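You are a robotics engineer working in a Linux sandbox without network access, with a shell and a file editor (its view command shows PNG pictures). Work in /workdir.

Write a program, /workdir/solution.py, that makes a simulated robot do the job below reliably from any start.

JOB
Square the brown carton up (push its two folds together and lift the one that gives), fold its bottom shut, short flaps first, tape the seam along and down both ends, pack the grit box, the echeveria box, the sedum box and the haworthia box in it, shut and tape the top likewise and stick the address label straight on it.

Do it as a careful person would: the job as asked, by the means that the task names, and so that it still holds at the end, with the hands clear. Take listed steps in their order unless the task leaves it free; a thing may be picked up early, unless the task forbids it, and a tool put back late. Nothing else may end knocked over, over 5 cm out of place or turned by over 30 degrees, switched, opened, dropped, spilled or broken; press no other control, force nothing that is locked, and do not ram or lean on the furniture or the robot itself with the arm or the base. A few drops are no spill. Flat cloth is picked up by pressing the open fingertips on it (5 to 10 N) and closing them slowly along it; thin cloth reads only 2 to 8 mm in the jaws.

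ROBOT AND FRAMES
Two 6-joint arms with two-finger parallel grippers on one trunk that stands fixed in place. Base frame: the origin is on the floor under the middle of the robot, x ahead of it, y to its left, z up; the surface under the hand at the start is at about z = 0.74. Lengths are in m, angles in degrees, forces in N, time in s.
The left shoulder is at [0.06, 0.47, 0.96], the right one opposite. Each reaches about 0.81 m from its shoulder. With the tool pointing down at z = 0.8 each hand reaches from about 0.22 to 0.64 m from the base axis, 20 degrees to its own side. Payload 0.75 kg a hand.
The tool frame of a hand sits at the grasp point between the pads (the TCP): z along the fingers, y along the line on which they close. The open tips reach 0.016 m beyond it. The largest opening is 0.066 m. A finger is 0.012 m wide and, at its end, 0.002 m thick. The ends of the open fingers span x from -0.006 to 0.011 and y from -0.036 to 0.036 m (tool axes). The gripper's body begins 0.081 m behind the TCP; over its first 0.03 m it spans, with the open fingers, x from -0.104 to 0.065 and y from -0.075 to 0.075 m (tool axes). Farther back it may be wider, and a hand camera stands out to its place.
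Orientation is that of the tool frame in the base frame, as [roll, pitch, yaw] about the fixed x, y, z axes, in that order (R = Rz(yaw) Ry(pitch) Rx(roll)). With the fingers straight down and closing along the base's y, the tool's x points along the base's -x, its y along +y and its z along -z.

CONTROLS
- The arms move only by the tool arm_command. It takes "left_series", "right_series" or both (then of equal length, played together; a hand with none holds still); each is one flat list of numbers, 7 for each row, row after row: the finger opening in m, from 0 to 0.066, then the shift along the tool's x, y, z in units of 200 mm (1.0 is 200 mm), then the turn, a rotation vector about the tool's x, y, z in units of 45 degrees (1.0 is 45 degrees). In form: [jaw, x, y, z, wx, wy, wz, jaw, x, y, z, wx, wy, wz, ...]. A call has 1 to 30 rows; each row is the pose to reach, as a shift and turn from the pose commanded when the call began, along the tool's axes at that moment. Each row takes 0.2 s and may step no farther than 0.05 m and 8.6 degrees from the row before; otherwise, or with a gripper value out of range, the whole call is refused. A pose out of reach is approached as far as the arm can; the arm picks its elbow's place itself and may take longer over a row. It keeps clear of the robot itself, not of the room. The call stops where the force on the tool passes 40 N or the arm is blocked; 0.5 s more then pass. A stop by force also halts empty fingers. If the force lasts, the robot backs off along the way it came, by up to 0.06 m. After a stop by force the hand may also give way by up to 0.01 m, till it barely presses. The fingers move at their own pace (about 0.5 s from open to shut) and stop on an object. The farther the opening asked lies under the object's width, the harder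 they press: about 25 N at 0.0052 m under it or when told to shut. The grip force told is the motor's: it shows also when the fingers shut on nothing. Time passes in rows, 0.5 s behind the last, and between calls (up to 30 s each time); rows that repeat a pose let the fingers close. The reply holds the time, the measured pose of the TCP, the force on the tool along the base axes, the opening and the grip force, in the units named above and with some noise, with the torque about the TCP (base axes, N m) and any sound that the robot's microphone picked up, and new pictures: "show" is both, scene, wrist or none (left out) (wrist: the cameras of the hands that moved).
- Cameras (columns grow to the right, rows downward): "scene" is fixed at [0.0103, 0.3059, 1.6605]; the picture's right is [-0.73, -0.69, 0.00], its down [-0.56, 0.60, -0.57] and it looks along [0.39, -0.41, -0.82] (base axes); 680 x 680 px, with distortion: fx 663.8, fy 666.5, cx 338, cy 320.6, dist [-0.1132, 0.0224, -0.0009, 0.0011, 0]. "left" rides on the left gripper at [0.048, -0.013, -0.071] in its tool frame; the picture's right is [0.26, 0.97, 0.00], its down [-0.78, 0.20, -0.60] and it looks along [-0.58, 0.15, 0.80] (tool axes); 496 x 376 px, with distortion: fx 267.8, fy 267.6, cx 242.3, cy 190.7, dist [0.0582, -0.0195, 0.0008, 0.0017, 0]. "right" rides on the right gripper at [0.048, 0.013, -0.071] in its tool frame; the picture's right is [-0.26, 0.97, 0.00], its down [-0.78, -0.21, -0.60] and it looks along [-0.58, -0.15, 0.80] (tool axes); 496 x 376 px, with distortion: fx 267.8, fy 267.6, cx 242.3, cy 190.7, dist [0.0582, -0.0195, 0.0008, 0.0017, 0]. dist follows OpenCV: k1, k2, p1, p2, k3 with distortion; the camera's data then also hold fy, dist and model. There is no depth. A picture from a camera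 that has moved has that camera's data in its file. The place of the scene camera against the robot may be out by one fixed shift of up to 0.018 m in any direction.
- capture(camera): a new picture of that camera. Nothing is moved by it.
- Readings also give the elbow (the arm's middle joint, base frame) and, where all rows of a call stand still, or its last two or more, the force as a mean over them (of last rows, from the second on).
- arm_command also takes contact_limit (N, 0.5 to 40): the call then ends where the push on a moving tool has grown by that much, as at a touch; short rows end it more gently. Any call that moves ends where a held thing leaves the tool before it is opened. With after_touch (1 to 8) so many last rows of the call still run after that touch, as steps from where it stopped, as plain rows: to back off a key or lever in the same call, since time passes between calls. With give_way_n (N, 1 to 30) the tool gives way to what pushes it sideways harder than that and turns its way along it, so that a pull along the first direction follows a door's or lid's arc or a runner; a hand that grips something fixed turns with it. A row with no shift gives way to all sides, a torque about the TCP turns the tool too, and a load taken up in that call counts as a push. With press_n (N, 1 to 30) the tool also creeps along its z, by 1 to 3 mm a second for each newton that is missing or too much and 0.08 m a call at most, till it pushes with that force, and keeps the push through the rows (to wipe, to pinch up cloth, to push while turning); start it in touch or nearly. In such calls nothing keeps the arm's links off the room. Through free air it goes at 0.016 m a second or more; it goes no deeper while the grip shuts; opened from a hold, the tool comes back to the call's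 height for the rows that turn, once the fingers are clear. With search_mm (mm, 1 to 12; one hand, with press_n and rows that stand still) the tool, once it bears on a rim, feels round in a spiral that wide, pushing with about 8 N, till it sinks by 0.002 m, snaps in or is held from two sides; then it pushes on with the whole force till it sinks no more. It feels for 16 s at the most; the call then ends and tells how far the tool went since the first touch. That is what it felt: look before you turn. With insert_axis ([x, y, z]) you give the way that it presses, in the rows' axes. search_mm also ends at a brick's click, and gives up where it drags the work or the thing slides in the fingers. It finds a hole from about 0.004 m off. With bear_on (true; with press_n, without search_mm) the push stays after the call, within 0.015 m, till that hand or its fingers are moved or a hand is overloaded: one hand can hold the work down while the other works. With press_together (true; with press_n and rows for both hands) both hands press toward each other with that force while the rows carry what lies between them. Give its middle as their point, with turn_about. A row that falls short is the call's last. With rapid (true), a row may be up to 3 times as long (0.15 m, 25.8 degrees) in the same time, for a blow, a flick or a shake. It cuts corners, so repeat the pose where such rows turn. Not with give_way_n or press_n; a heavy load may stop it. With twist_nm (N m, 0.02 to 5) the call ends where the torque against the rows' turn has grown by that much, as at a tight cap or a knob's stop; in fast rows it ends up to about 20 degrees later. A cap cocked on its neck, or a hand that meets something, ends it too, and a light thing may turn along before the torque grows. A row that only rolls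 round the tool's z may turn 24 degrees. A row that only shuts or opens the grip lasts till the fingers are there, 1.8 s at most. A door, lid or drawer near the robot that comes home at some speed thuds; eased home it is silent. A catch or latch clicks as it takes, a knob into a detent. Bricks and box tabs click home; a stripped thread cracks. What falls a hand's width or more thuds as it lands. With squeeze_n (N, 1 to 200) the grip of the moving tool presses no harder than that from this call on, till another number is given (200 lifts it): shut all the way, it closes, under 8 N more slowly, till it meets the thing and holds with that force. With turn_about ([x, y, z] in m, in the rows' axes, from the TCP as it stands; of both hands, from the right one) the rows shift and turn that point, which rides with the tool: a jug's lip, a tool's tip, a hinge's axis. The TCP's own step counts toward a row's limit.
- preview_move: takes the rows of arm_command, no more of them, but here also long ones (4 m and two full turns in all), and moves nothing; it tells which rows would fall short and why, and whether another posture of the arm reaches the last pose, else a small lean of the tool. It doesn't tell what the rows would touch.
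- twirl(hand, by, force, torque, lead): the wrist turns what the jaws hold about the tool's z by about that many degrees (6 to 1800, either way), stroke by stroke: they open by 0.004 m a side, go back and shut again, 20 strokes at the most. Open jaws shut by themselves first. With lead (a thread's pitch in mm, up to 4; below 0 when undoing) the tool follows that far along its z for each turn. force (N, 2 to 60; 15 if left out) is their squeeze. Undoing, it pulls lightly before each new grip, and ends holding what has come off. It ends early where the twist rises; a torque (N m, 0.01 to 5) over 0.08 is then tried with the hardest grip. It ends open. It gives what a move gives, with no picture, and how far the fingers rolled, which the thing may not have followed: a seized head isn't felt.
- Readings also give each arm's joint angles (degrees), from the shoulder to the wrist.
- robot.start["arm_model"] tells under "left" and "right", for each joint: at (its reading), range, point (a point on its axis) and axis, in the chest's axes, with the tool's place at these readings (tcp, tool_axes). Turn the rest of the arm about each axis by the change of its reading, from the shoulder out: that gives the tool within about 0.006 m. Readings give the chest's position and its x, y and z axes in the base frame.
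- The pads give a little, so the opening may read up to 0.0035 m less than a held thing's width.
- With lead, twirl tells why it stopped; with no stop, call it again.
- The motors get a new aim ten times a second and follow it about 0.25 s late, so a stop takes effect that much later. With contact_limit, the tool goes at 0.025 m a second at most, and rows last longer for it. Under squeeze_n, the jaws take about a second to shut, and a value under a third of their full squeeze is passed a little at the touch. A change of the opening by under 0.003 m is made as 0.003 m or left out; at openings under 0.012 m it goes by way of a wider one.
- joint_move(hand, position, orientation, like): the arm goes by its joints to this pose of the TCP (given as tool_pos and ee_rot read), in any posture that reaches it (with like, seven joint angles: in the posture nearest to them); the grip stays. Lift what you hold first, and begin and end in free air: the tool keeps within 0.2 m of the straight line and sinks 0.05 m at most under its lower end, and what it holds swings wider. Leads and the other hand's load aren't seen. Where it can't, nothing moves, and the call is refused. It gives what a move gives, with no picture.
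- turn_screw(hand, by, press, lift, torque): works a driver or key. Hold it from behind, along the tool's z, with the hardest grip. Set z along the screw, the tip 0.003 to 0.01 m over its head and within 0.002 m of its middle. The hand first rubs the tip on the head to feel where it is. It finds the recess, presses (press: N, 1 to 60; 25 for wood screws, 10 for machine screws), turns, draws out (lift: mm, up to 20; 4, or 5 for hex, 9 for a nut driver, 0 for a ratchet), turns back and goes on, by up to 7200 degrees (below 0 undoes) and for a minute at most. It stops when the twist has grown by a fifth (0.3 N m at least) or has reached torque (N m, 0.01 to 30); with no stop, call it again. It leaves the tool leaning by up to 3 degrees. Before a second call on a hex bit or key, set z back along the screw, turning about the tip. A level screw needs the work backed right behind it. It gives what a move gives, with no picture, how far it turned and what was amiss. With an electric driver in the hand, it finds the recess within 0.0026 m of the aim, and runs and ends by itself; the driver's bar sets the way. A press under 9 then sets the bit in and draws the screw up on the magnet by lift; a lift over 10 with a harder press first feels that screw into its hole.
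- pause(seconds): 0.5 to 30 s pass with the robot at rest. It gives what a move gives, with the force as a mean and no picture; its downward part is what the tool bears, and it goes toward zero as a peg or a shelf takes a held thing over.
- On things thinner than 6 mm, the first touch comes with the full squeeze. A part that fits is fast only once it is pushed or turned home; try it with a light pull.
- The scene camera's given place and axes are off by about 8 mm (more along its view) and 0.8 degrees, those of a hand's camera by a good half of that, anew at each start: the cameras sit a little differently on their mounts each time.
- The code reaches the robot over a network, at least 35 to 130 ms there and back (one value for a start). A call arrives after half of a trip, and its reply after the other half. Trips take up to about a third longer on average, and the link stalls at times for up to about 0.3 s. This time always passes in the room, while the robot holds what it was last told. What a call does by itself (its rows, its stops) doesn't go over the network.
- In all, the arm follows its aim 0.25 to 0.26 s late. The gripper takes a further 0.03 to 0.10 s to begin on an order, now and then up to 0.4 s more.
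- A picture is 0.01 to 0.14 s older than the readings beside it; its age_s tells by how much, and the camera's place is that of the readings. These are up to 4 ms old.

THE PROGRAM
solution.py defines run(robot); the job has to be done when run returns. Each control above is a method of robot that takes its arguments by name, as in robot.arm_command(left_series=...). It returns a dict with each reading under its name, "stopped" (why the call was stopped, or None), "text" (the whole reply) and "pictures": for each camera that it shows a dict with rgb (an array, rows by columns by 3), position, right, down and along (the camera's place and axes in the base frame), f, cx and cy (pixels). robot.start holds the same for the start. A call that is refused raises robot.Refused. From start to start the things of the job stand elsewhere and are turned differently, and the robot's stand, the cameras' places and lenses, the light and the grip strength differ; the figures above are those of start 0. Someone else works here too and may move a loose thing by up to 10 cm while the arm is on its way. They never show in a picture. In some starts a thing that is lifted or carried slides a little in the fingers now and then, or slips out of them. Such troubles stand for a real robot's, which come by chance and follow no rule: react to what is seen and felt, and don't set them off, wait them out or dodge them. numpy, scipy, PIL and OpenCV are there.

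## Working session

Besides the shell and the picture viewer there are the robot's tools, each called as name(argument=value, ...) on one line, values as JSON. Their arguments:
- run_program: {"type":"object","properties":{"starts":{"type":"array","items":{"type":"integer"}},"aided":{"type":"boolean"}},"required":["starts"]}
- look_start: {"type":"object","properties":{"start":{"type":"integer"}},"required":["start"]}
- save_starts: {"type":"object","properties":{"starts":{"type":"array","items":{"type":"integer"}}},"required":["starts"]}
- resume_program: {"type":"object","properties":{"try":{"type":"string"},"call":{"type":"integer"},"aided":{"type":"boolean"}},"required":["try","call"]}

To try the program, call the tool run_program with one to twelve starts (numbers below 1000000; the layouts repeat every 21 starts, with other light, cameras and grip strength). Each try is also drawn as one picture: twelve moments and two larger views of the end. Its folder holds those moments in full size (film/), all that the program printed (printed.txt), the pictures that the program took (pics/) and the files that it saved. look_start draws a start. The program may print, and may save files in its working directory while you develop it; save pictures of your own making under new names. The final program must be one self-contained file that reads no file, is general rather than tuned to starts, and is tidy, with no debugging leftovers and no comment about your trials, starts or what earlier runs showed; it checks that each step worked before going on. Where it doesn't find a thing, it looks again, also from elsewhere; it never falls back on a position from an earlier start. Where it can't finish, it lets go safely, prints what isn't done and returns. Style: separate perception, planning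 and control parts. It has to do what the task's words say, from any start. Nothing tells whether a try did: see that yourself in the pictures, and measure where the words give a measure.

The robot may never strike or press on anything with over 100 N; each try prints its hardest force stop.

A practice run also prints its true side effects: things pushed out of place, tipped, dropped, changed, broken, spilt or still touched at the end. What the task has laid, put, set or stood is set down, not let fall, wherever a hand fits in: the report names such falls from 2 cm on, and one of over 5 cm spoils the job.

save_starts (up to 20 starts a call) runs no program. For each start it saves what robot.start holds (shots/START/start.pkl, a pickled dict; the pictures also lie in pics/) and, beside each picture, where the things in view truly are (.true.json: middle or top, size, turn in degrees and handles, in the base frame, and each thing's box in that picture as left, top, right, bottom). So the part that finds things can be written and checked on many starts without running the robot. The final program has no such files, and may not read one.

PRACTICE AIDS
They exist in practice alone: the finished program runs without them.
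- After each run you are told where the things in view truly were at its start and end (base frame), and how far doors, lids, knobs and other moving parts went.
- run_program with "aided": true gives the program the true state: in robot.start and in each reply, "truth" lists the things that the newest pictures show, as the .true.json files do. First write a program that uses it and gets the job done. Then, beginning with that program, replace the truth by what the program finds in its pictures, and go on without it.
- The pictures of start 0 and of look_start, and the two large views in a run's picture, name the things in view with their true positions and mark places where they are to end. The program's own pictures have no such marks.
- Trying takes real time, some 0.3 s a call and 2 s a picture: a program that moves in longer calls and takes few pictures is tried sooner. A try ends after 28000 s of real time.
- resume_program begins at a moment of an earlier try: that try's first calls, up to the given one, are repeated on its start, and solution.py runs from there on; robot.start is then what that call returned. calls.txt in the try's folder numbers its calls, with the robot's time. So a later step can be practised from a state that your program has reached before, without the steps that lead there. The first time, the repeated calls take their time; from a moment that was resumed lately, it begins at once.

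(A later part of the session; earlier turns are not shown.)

```bash
cd /workdir; cut -c1-200 runs/050_start13/printed.txt | head -30; ls runs/050_start13/pics/*.png | wc -l; python3 dev/crop.py 050 4 1.25 170 230 470 460 -26 -24 -22 -20 -18 -16 -15 -14 -13 -12 -10 -8 -6 -4 -2 -1
```

```text
== fold_short_flaps at call 464, t=654
476 in L e[-2  2 -4] F[ 4 -7  3] R e[-2  1 -2] F[-3  4  4] [ 0.414 -0.139  0.79 ] yaw -46 Z[-0.  0.  1.] btf=-39 ftf=-46 ltf=120 lw=92? rtf=116
479 free L e[ 2  0 -3] F[ 4 -6  0] R e[0 0 2] F[-9 -2 -2] [ 0.414 -0.139  0.79 ] yaw -46 Z[-0.  0.  1.] btf=-39 ftf=-46 ltf=73 lw=92? rtf=72
== fold_long_flaps at call 479, t=686
489 wedged L e[-1 -1  1] F[-3  3  2] R e[2 3 5] F[2 1 5] [ 0.414 -0.14   0.79 ] yaw -46 Z[-0.  0.  1.] btf=-39 ftf=-46 ltf=90 lw=92? rtf=88
0.0025
492 far folded L e[ 4  5 -3] F[-1  5  5] R e[1 1 2] F[1 0 3] [ 0.413 -0.14   0.79 ] yaw -46 Z[-0.  0.  1.] btf=-39 ftf=38 ltf=92 lw=92? rtf=90
495 wedge out L e[ 2  2 -1] F[0 4 5] R e[-1  0 -2] F[ 0  0 -3] [ 0.41  -0.145  0.79 ] yaw -49 Z[-0.  0.  1.] btf=-39 ftf=64 ltf=87 lw=92? rtf=89
501 near half L e[-2 -2 -1] F[3 3 3] R e[-1 -2 -3] F[-6 -6  3] [ 0.409 -0.146  0.79 ] yaw -49 Z[-0.  0.  1.] btf=53 ftf=65 ltf=89? lw=92? rtf=89
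503 near folded L e[-2 -2 -1] F[-1  2  4] R e[-6  6 -2] F[-2  2  5] [ 0.41  -0.146  0.79 ] yaw -49 Z[-0.  0.  1.] btf=90 ftf=65 ltf=89? lw=92? rtf=90
507 left out L e[ 2  1 -2] F[ 1 -3 -4] R e[-6  6 -2] F[-3  3  5] [ 0.41  -0.145  0.79 ] yaw -49 Z[-0.  0.  1.] btf=90 ftf=30 ltf=89? lw=92? rtf=90
514 pressed L e[ 6  5 -2] F[ 1  0 16] R e[-5  5 -2] F[-2  3  4] [ 0.41  -0.145  0.79 ] yaw -49 Z[-0.  0.  1.] btf=90 ftf=89 ltf=89? lw=92? rtf=90
516 free L e[ 6  5 -1] F[ 1  0 15] R e[-1  1 -1] F[ 4  4 -1] [ 0.41  -0.145  0.79 ] yaw -49 Z[-0.  0.  1.] btf=90 ftf=89 ltf=89? lw=92? rtf=90
== take_gun at call 516, t=742
   held gun [0.122 0.036 0.143] true [0.114 0.038 0.148] True turn [0.  2.4 0.1]
== tape_first at call 526, t=763
528 aim [160. -50.] -45 fk [160   0 -47] true [158   2 -53] k -45 F [-7 -6 -2] w 0.0216 carton [  2  -3 -50] 2 btf=90 ftf=90 ltf=90 lw=92 rtf=90
   call 529 {'heard': 'rip'}
530 aim [126. -50.] -45 fk [125   0 -52] true [127   1 -64] k -44 F [ 8  1 -6] w 0.0220 carton [  2  -3 -50] 2 btf=90 ftf=90 ltf=90 lw=92? rtf=90
   call 531 {'heard': 'rip, snap, rip, rip'}
   call 532 {'heard': 'rip'}
533 aim [105.  36.] -5 fk [105   1  36] true [109   6  27] k -4 F [ 4  6 -3] w 0.0220 carton [  2  -3 -50] 2 btf=90 ftf=90 ltf=90? lw=92? rtf=90
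   call 534 {'heard': 'rip'}
535 aim [90. 14.] 15 fk [91  2 16] true [95  6 12] k 16 F [1 4 5] w 0.0220 carton [  2  -3 -50] 2 btf=90 ftf=90 ltf=90 lw=92 rtf=90
   call 536 {'heard': 'rip'}
537 aim [20. 14.] 5 fk [16 -1 17] true [19 -1 12] k 5 F [ 0 -1  1] w 0.0216 carton [  2  -3 -50] 2 btf=90 ftf=90 ltf=90 lw=92? rtf=90
== tape_second at call 537, t=786
539 steady L e[-1  2 -1] F[-1  2 19] R e[-3  2  3] F[ 0 -1  2] [ 0.408 -0.149  0.79 ] yaw -48 Z[-0.  0.  1.] btf=90 ftf=90 ltf=90 lw=92 rtf=90
   call 540 {'heard': 'rip, rip, rip'}
   call 541 {'heard': 'rip, rip'}
60
```

View /workdir/tmp/m.png

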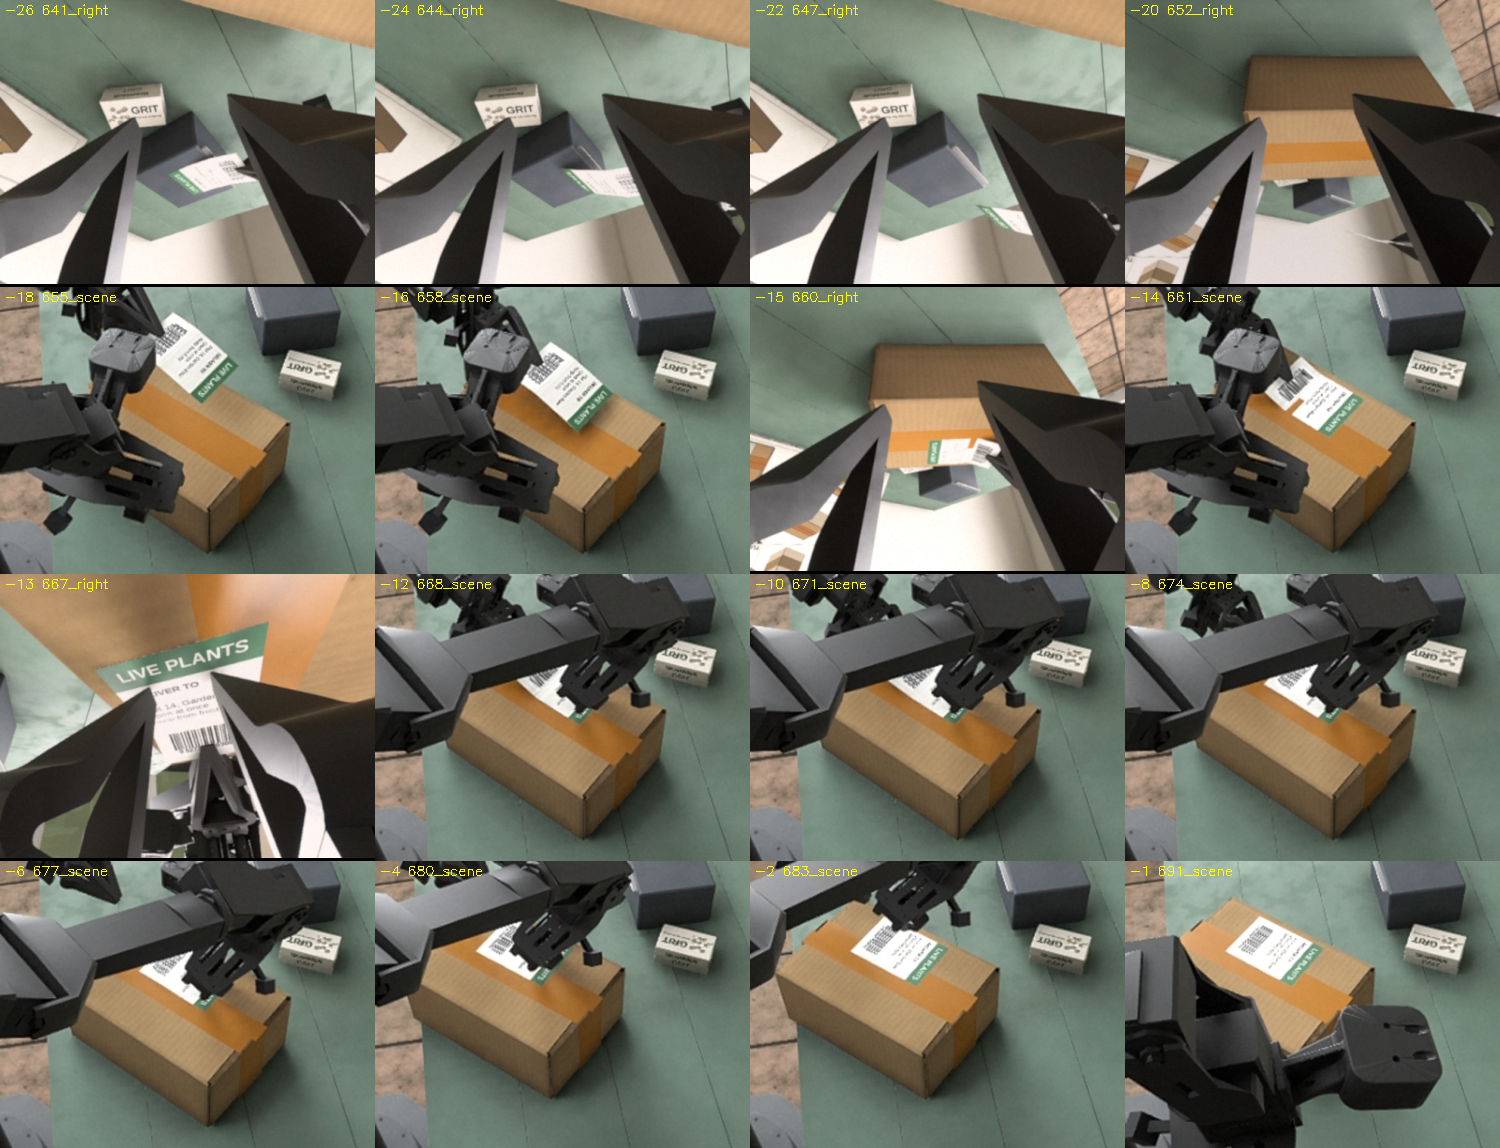

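```bash
cd /workdir; cut -c1-200 runs/050_start13/printed.txt | sed -n 31,46p; echo; grep -B1 -A14 "== tape_first\|== take_gun" runs/04[012]*/printed.txt | cut -d- -f2- | cut -c1-150 | grep -v "L e" | head -40; python3 dev/crop.py 050 4 2.2 270 350 440 520 12 13 14 15 16 17 21 -3 -2 -1; ls runs/050_start13/film
```

```text
542 aim [-95.  14.] 45 fk [-105   -3   11] true [-98  -2  12] k 45 F [ 5 -4  1] w 0.0220 carton [  2  -3 -50] 2 btf=90 ftf=90 ltf=90 lw=92? rtf=90
544 aim [-138.   14.] 56 fk [-154   -7    0] true [-150   -6   -1] k 54 F [ 7 -5 -3] w 0.0216 carton [  2  -3 -50] 2 btf=90 ftf=90 ltf=90 lw=92? rtf=90
   call 545 {'heard': 'rip'}
546 aim [-126.   -2.] 58 fk [-109    2   -2] true [-119    3  -17] k 53 F [-13   6  -6] w 0.0230 carton [  6  -3 -50] 2 btf=90 ftf=90 ltf=90 lw=92 rtf=90
   call 547 {'heard': 'rip, snap, rip'}
548 aim [-126.  -46.] 58 fk [-109    1  -44] true [-120    2  -58] k 53 F [ 0 -4 -4] w 0.0230 carton [  6  -3 -50] 2 btf=90 ftf=90 ltf=90 lw=92 rtf=90
   call 549 {'heard': 'rip, snap'}
550 aim [-128.  -42.] 32 fk [-111    2  -40] true [-127    3  -52] k 27 F [-5  5 -5] w 0.0230 carton [  6  -2 -50] 2 btf=90 ftf=90 ltf=90 lw=92 rtf=90
552 aim [-150.  110.] 30 fk [-150    0  107] true [-162    1   97] k 25 F [-1  0 -7] w 0.0230 carton [  6  -2 -50] 2 btf=90 ftf=90 ltf=90 lw=92 rtf=90
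== put_gun_back at call 552, t=814
554 aim [200.  60.] 0 fk [201  -1  61] true [191   7  56] k -4 F [-5 -5 -6] w 0.0223 carton [  6  -2 -50] 2 btf=90 ftf=90 ltf=90? lw=92? rtf=90
559 gun down L e[2 0 1] F[ 1 -1 -2] R e[ 3 -2  3] F[-2  2  1] [ 0.411 -0.151  0.79 ] yaw -47 Z[-0.  0.  1.] btf=90 ftf=90 ltf=90 lw=92 rtf=90
562 gun free L e[2 0 3] F[ 1 -2 -2] R e[-2 -1 -2] F[ 0 -1 -3] [ 0.411 -0.151  0.79 ] yaw -47 Z[-0.  0.  1.] btf=90 ftf=90 ltf=90 lw=92 rtf=90
570 parked L e[-1  1  0] F[4 0 2] R e[ 0  0 -1] F[ 1 -1 -2] [ 0.411 -0.151  0.79 ] yaw -47 Z[-0.  0.  1.] btf=90 ftf=90? ltf=90? lw=92? rtf=90
== stick_label at call 570, t=846
583 label rim [-49. 273. -25.] tool [-1. -5. 36.] yaw -43 tilt 0 True w 0.0349 eL [-1.  1. -3.] eR [ 3. -4. -3.]

runs/040_start13/printed.txt:== take_gun at call 206, t=290
   held gun [0.112 0.036 0.151] true [0.115 0.037 0.139] True turn [-0.  -4.2  0.3]
runs/040_start13/printed.txt:== tape_first at call 216, t=312
218 aim [160. -50.] -45 fk [161   1 -48] true [159   2 -53] k -45 F [-7 -6 -5] w 0.0216 carton [  0   0 -47] 0 bbf=90 fbf=90 lbf=90 lw=92 rbf=90
220 aim [126. -50.] -45 fk [123   0 -52] true [126   3 -64] k -43 F [13  5 -4] w 0.0220 carton [  0   0 -47] 0 bbf=90 fbf=90 lbf=90 lw=92 rbf=90
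   call 221 {'heard': 'rip, rip'}
   call 222 {'heard': 'rip'}
223 aim [107.  14.] 15 fk [121  -9   6] true [126  -7   2] k 17 F [5 4 0] w 0.0216 carton [  0  -1 -47] 0 bbf=90 fbf=90 lbf=90 lw=92 rbf=90
   call 224 {'heard': 'rip'}
225 aim [30. 14.] 5 fk [ 87 -15   0] true [126 -12  -4] k 21 F [12  4 -5] w 0.0266 carton [ -2  -4 -47] -1 bbf=90 fbf=90 lbf=90 lw=92 rbf=90
== tape_second at call 225, t=332
   call 226 {'heard': 'snap'}
230 aim [-100.   14.] 45 fk [-98  -3  11] true [-76   1  16] k 50 F [ 6 -3  0] w 0.0227 carton [-168   13  -46] 4 bbf=90 fbf=90 lbf=90 lw=92? rbf=90
232 aim [-126.    3.] 58 fk [-109    1   11] true [-97   2  14] k 61 F [ 3 -3  0] w 0.0220 carton [-168   13  -46] 4 bbf=90 fbf=90 lbf=90 lw=92 rbf=90
234 aim [-126.  -60.] 58 fk [-101   13  -24] true [-69   4  15] k 77 F [-1  1 11] w 0.0284 carton [-168   13  -46] 4 bbf=90 fbf=90 lbf=90 lw=92 rbf=90
end at call 234 real 153 s
-
runs/041_start13/printed.txt:== tape_first2 at call 220, t=320
   call 221 {'heard': 'rip'}
222 aim [126.  42.] -10 fk [124   2  43] true [130   5  35] k -9 F [ 5  6 -2] w 0.0220 carton [  0  -1 -47] 0 bbf=90 fbf=90 lbf=90 lw=92 rbf=90
224 aim [85. 40.] 10 fk [80  1 39] true [83  5 34] k 10 F [ 2  6 -2] w 0.0220 carton [  0  -1 -47] 0 bbf=90 fbf=90 lbf=90 lw=92 rbf=90
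   call 225 {'heard': 'snap, rip'}
226 aim [85. 14.] 15 fk [82  3 19] true [86  4 14] k 15 F [0 4 7] w 0.0216 carton [  0  -1 -47] 0 bbf=90 fbf=90 lbf=90 lw=92 rbf=90
   call 227 {'heard': 'rip'}
228 aim [98. 14.] 15 fk [98  1 19] true [100   3  14] k 15 F [-3 -3  2] w 0.0216 carton [  0  -1 -47] 0 bbf=90 fbf=90 lbf=90 lw=92 rbf=90
   call 229 {'heard': 'rip, rip'}
230 aim [20. 14.] 5 fk [ 9  2 19] true [12  1 14] k 4 F [2 1 5] w 0.0216 carton [  0  -1 -47] 0 bbf=90 fbf=90 lbf=90 lw=92 rbf=90
232 aim [20. 14.] 5 fk [11  2 19] true [11  2 15] k 4 F [-1 -1  1] w 0.0220 carton [  0  -1 -47] 0 bbf=90 fbf=90 lbf=90 lw=92 rbf=90
== tape_second at call 232, t=338
   call 235 {'heard': 'rip, rip, rip'}
   call 236 {'heard': 'rip, rip'}
-
runs/042_start13/printed.txt:== tape_first2 at call 220, t=320
   call 221 {'heard': 'rip, rip'}
   call 222 {'heard': 'rip'}
223 aim [105.  36.] -5 fk [105   1  35] true [110   4  28] k -4 F [ 4  5 -2] w 0.0220 carton [  0  -1 -47] 0 bbf=90 fbf=90 lbf=90 lw=92 rbf=90
225 aim [90. 14.] 15 fk [92  2 20] true [96  4 15] k 16 F [1 3 8] w 0.0220 carton [  0  -1 -47] 0 bbf=90 fbf=90 lbf=90 lw=92 rbf=90
   call 226 {'heard': 'rip, rip'}
227 aim [20. 14.] 5 fk [16  3 20] true [18  6 15] k 5 F [0 1 2] w 0.0220 carton [  0  -1 -47] 0 bbf=90 fbf=90 lbf=90 lw=92 rbf=90
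== tape_second at call 227, t=335
00_484s.png
01_598s.png
02_686s.png
03_731s.png
04_772s.png
05_790s.png
06_806s.png
07_834s.png
08_861s.png
09_879s.png
10_892s.png
11_907s.png
```

View /workdir/tmp/m.png

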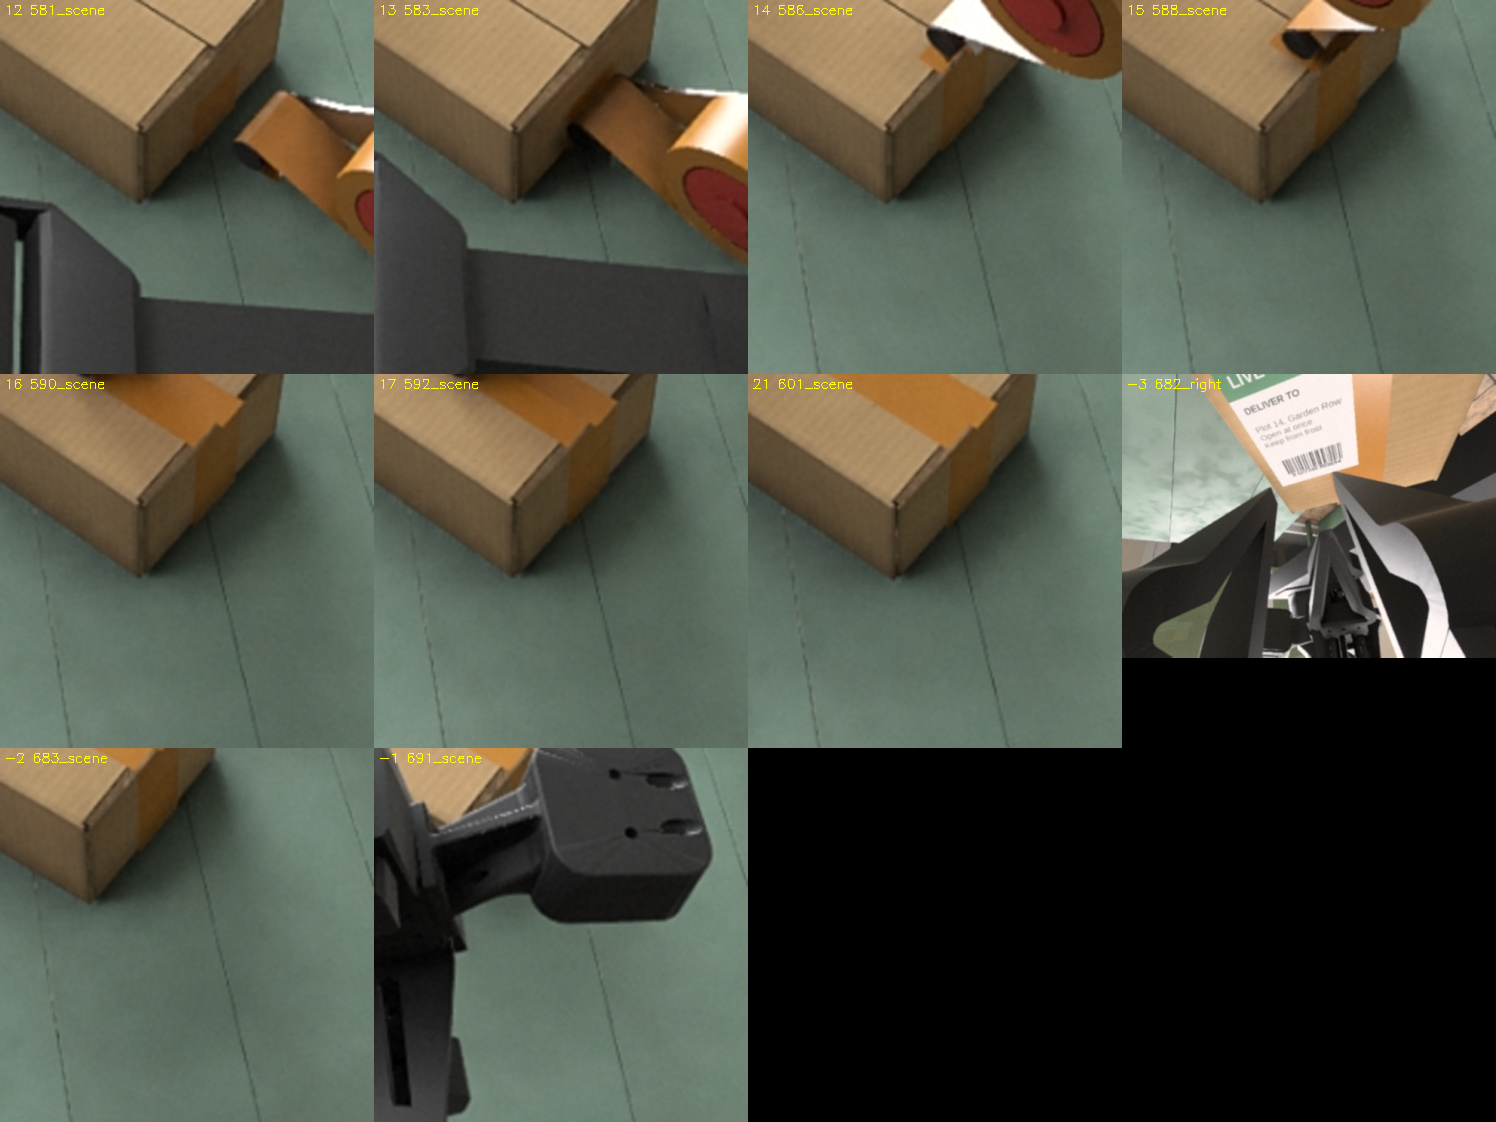

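```bash
cd /workdir; wc -l src/*.py dev/*.py; cat go; cat src/0_head.py src/1_geometry.py
```

```text
    25 src/0_head.py
   194 src/1_geometry.py
   205 src/2a_camera.py
    33 src/2b_things.py
   190 src/3a_body.py
   254 src/3b_plans.py
   102 src/3c_boxes.py
   238 src/4_control.py
   296 src/5_job.py
    76 dev/ba.py
    37 dev/base0.py
     6 dev/build.py
    26 dev/cam.py
    53 dev/cheat.py
    33 dev/chk.py
    33 dev/collect.py
    12 dev/crop.py
    38 dev/dry.py
    49 dev/fitmodel.py
    70 dev/harness.py
     3 dev/hdr.py
    80 dev/kin.py
     9 dev/lay.py
     4 dev/lib.py
    15 dev/mont.py
    80 dev/mot.py
    95 dev/old_ops.py
    36 dev/ops.py
    27 dev/plan_view.py
     5 dev/st.py
    26 dev/vw.py
  2350 total
#!/bin/sh
cd /workdir && python3 dev/build.py dev/harness.py dev/cheat.py tmp/e.py && python3 dev/dry.py 2>&1 | tail -${1:-8}
"""Erect a flat carton, tape its bottom, pack four boxes, tape its top and label it.

Lengths are in m, angles in degrees, forces in N; places are in the base frame.
The file has five parts: geometry, perception, planning, control and the job.
"""
import itertools
import math
from dataclasses import dataclass, field, replace
from functools import lru_cache

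import cv2
import numpy as np
from scipy.optimize import least_squares
from scipy.spatial.distance import cdist
from scipy.spatial.transform import Rotation

HANDS = ("left", "right")
OTHER = {"left": "right", "right": "left"}
TABLE = 0.74
OPEN = 0.066
TIP = 0.016


class Failure(Exception):
    """A step that could not be done."""
# ----------------------------------------------------------------------------
# Geometry and arm kinematics
# ----------------------------------------------------------------------------

def vec(*values):
    return np.array(values, float)


UP = vec(0, 0, 1)


def norm(v):
    return float(np.linalg.norm(v))


def unit(v):
    v = np.asarray(v, float)
    return v / np.linalg.norm(v, axis=-1, keepdims=True)


def sin(a):
    return math.sin(math.radians(a))


def cos(a):
    return math.cos(math.radians(a))


def wrap(a, period=360):
    return (a + period / 2) % period - period / 2


def heading(v):
    return math.degrees(math.atan2(v[1], v[0]))


def grid_points(*axes):
    return np.array(list(itertools.product(*axes)), float)


def rx(a):
    return np.array([[1, 0, 0], [0, cos(a), -sin(a)], [0, sin(a), cos(a)]])


def ry(a):
    return np.array([[cos(a), 0, sin(a)], [0, 1, 0], [-sin(a), 0, cos(a)]])


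def rz(a):
    return np.array([[cos(a), -sin(a), 0], [sin(a), cos(a), 0], [0, 0, 1]])


def turn_of(R):
    return np.degrees(Rotation.from_matrix(R).as_rotvec())


def turned(v):
    return Rotation.from_rotvec(np.radians(v)).as_matrix()


def aim(yaw, lean, roll=0):
    """Tool pointing down, its tip leaned toward the azimuth `yaw`, rolled about itself."""
    return rz(yaw) @ ry(180 - lean) @ rz(roll)


def frame(z, y):
    """Axes with the given z, and y as near to the given y as can be."""
    z = unit(z)
    y = unit(y - z * np.dot(y, z))
    return np.column_stack([np.cross(y, z), y, z])


SIDE = {"left": -1, "right": 1}
SHOULDER = {"left": vec(0.06, 0.47, 0.96), "right": vec(0.06, -0.47, 0.96)}
UPPER_ARM, FOREARM, HAND, ARM_BEND = 0.30594, 0.3, 0.2, 11.31
JOINT_LOW = vec(-175, -104, 16, -175, -105, -175)
JOINT_HIGH = vec(175, 70, 178, 175, 126, 175)


def forward(hand, q):
    """TCP, tool axes, elbow and wrist for the six joint angles."""
    side = SIDE[hand]
    base = rz(side * q[0])
    elbow = SHOULDER[hand] + base @ ry(q[1] + ARM_BEND)[:, 2] * UPPER_ARM
    fore = base @ ry(q[1] + q[2])
    wrist = elbow + fore[:, 2] * FOREARM
    R = fore @ rz(side * q[3]) @ ry(q[4]) @ rz(side * q[5])
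    return wrist + R[:, 2] * HAND, R, elbow, wrist


def joint_axes(hand, q):
    """Direction of each joint's axis and a point on it."""
    side = SIDE[hand]
    _, R, elbow, wrist = forward(hand, q)
    base = rz(side * q[0])
    fore = base @ ry(q[1] + q[2])
    axes = [side * UP, base[:, 1], base[:, 1], side * fore[:, 2],
            (fore @ rz(side * q[3]))[:, 1], side * R[:, 2]]
    return np.array(axes), np.array([SHOULDER[hand]] * 2 + [elbow] + [wrist] * 3)


def inverse(hand, p, R, flipped=False):
    """Joint angles for a tool pose with either bend of the wrist; None if out of reach."""
    side = SIDE[hand]
    w = p - R[:, 2] * HAND - SHOULDER[hand]
    c = (w @ w - UPPER_ARM ** 2 - FOREARM ** 2) / (2 * UPPER_ARM * FOREARM)
    if c > 1:
        return None
    bend = math.acos(max(c, -1))
    lift = (math.atan2(math.hypot(w[0], w[1]), w[2])
            - math.atan2(FOREARM * math.sin(bend), UPPER_ARM + FOREARM * math.cos(bend)))
    yaw, q2, q3 = heading(w), math.degrees(lift) - ARM_BEND, math.degrees(bend) + ARM_BEND
    M = (rz(yaw) @ ry(q2 + q3)).T @ R
    q4, q6 = heading(M[:, 2]), heading((-M[2, 0], M[2, 1]))
    q5 = math.degrees(math.acos(min(1, max(-1, M[2, 2]))))
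    if flipped:
        q4, q5, q6 = wrap(q4 + 180), -q5, wrap(q6 + 180)
    return vec(side * yaw, q2, q3, side * q4, q5, side * q6)


def inverse_near(hand, p, R, near):
    """The joint angles that continue from `near` without a jump."""
    q = inverse(hand, p, R)
    if q is None:
        return None
    other = q * vec(1, 1, 1, 1, -1, 1) + vec(0, 0, 0, 180, 0, 180)
    return min((near + wrap(k - near) for k in (q, other)), key=lambda k: np.abs(k - near).sum())


def joint_margin(q):
    return -math.inf if q is None else float(min((q - JOINT_LOW).min(), (JOINT_HIGH - q).min()))


@dataclass
class Block:
    """A box in space: its middle, its axes and its three edge lengths."""
    centre: np.ndarray
    R: np.ndarray
    size: np.ndarray

    @property
    def yaw(self):
        return heading(self.R[:, 0])

    def at(self, *local):
        return self.centre + self.R @ vec(*local)

    def way(self, *local):
        return self.R @ vec(*local)

    def corners(self):
        signs = np.array(list(itertools.product((-0.5, 0.5), repeat=3)))
        return self.centre + (signs * self.size) @ self.R.T

    def lattice(self, spacing=0.03):
        """Points that fill the box, no farther apart than this."""
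        steps = [np.linspace(-s / 2, s / 2, 1 + math.ceil(s / spacing)) for s in self.size]
        return self.centre + grid_points(*steps) @ self.R.T

    def distance(self, points):
        """Signed distance of each point from the box."""
        d = np.abs((points - self.centre) @ self.R) - self.size / 2
        return np.linalg.norm(np.maximum(d, 0), axis=-1) + np.minimum(d.max(-1), 0)


@dataclass
class Goal:
    """A pose of the TCP, the opening of the fingers, and the force and torque to exert there."""
    p: np.ndarray
    R: np.ndarray
    jaw: float = None
    push: np.ndarray = field(default_factory=lambda: np.zeros(3))
    twist: np.ndarray = field(default_factory=lambda: np.zeros(3))

    def shifted(self, shift, **changes):
        """The goal moved into free air, where it pushes on nothing."""
        return replace(Goal(self.p + shift, self.R, self.jaw), **changes)

    @property
    def tip(self):
        return self.p + self.R[:, 2] * TIP


def tip_goal(tip, R, jaw=None, push=(0, 0, 0)):
    """The goal that puts the middle between the fingertips at `tip`."""
    return Goal(tip - R[:, 2] * TIP, R, jaw, vec(*push))


def touch_goal(point, normal, R, force=0.0, jaw=0.0):
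    """The goal where the fingertips bear on a face at `point`, against its normal."""
    across = R.T @ normal
    corner = vec(0.0025 - 0.006 * np.clip(4 * across[0], -1, 1),
                 0 if jaw else -0.002 * np.clip(4 * across[1], -1, 1), TIP)
    return Goal(point - R @ corner, R, jaw, -force * normal)
```

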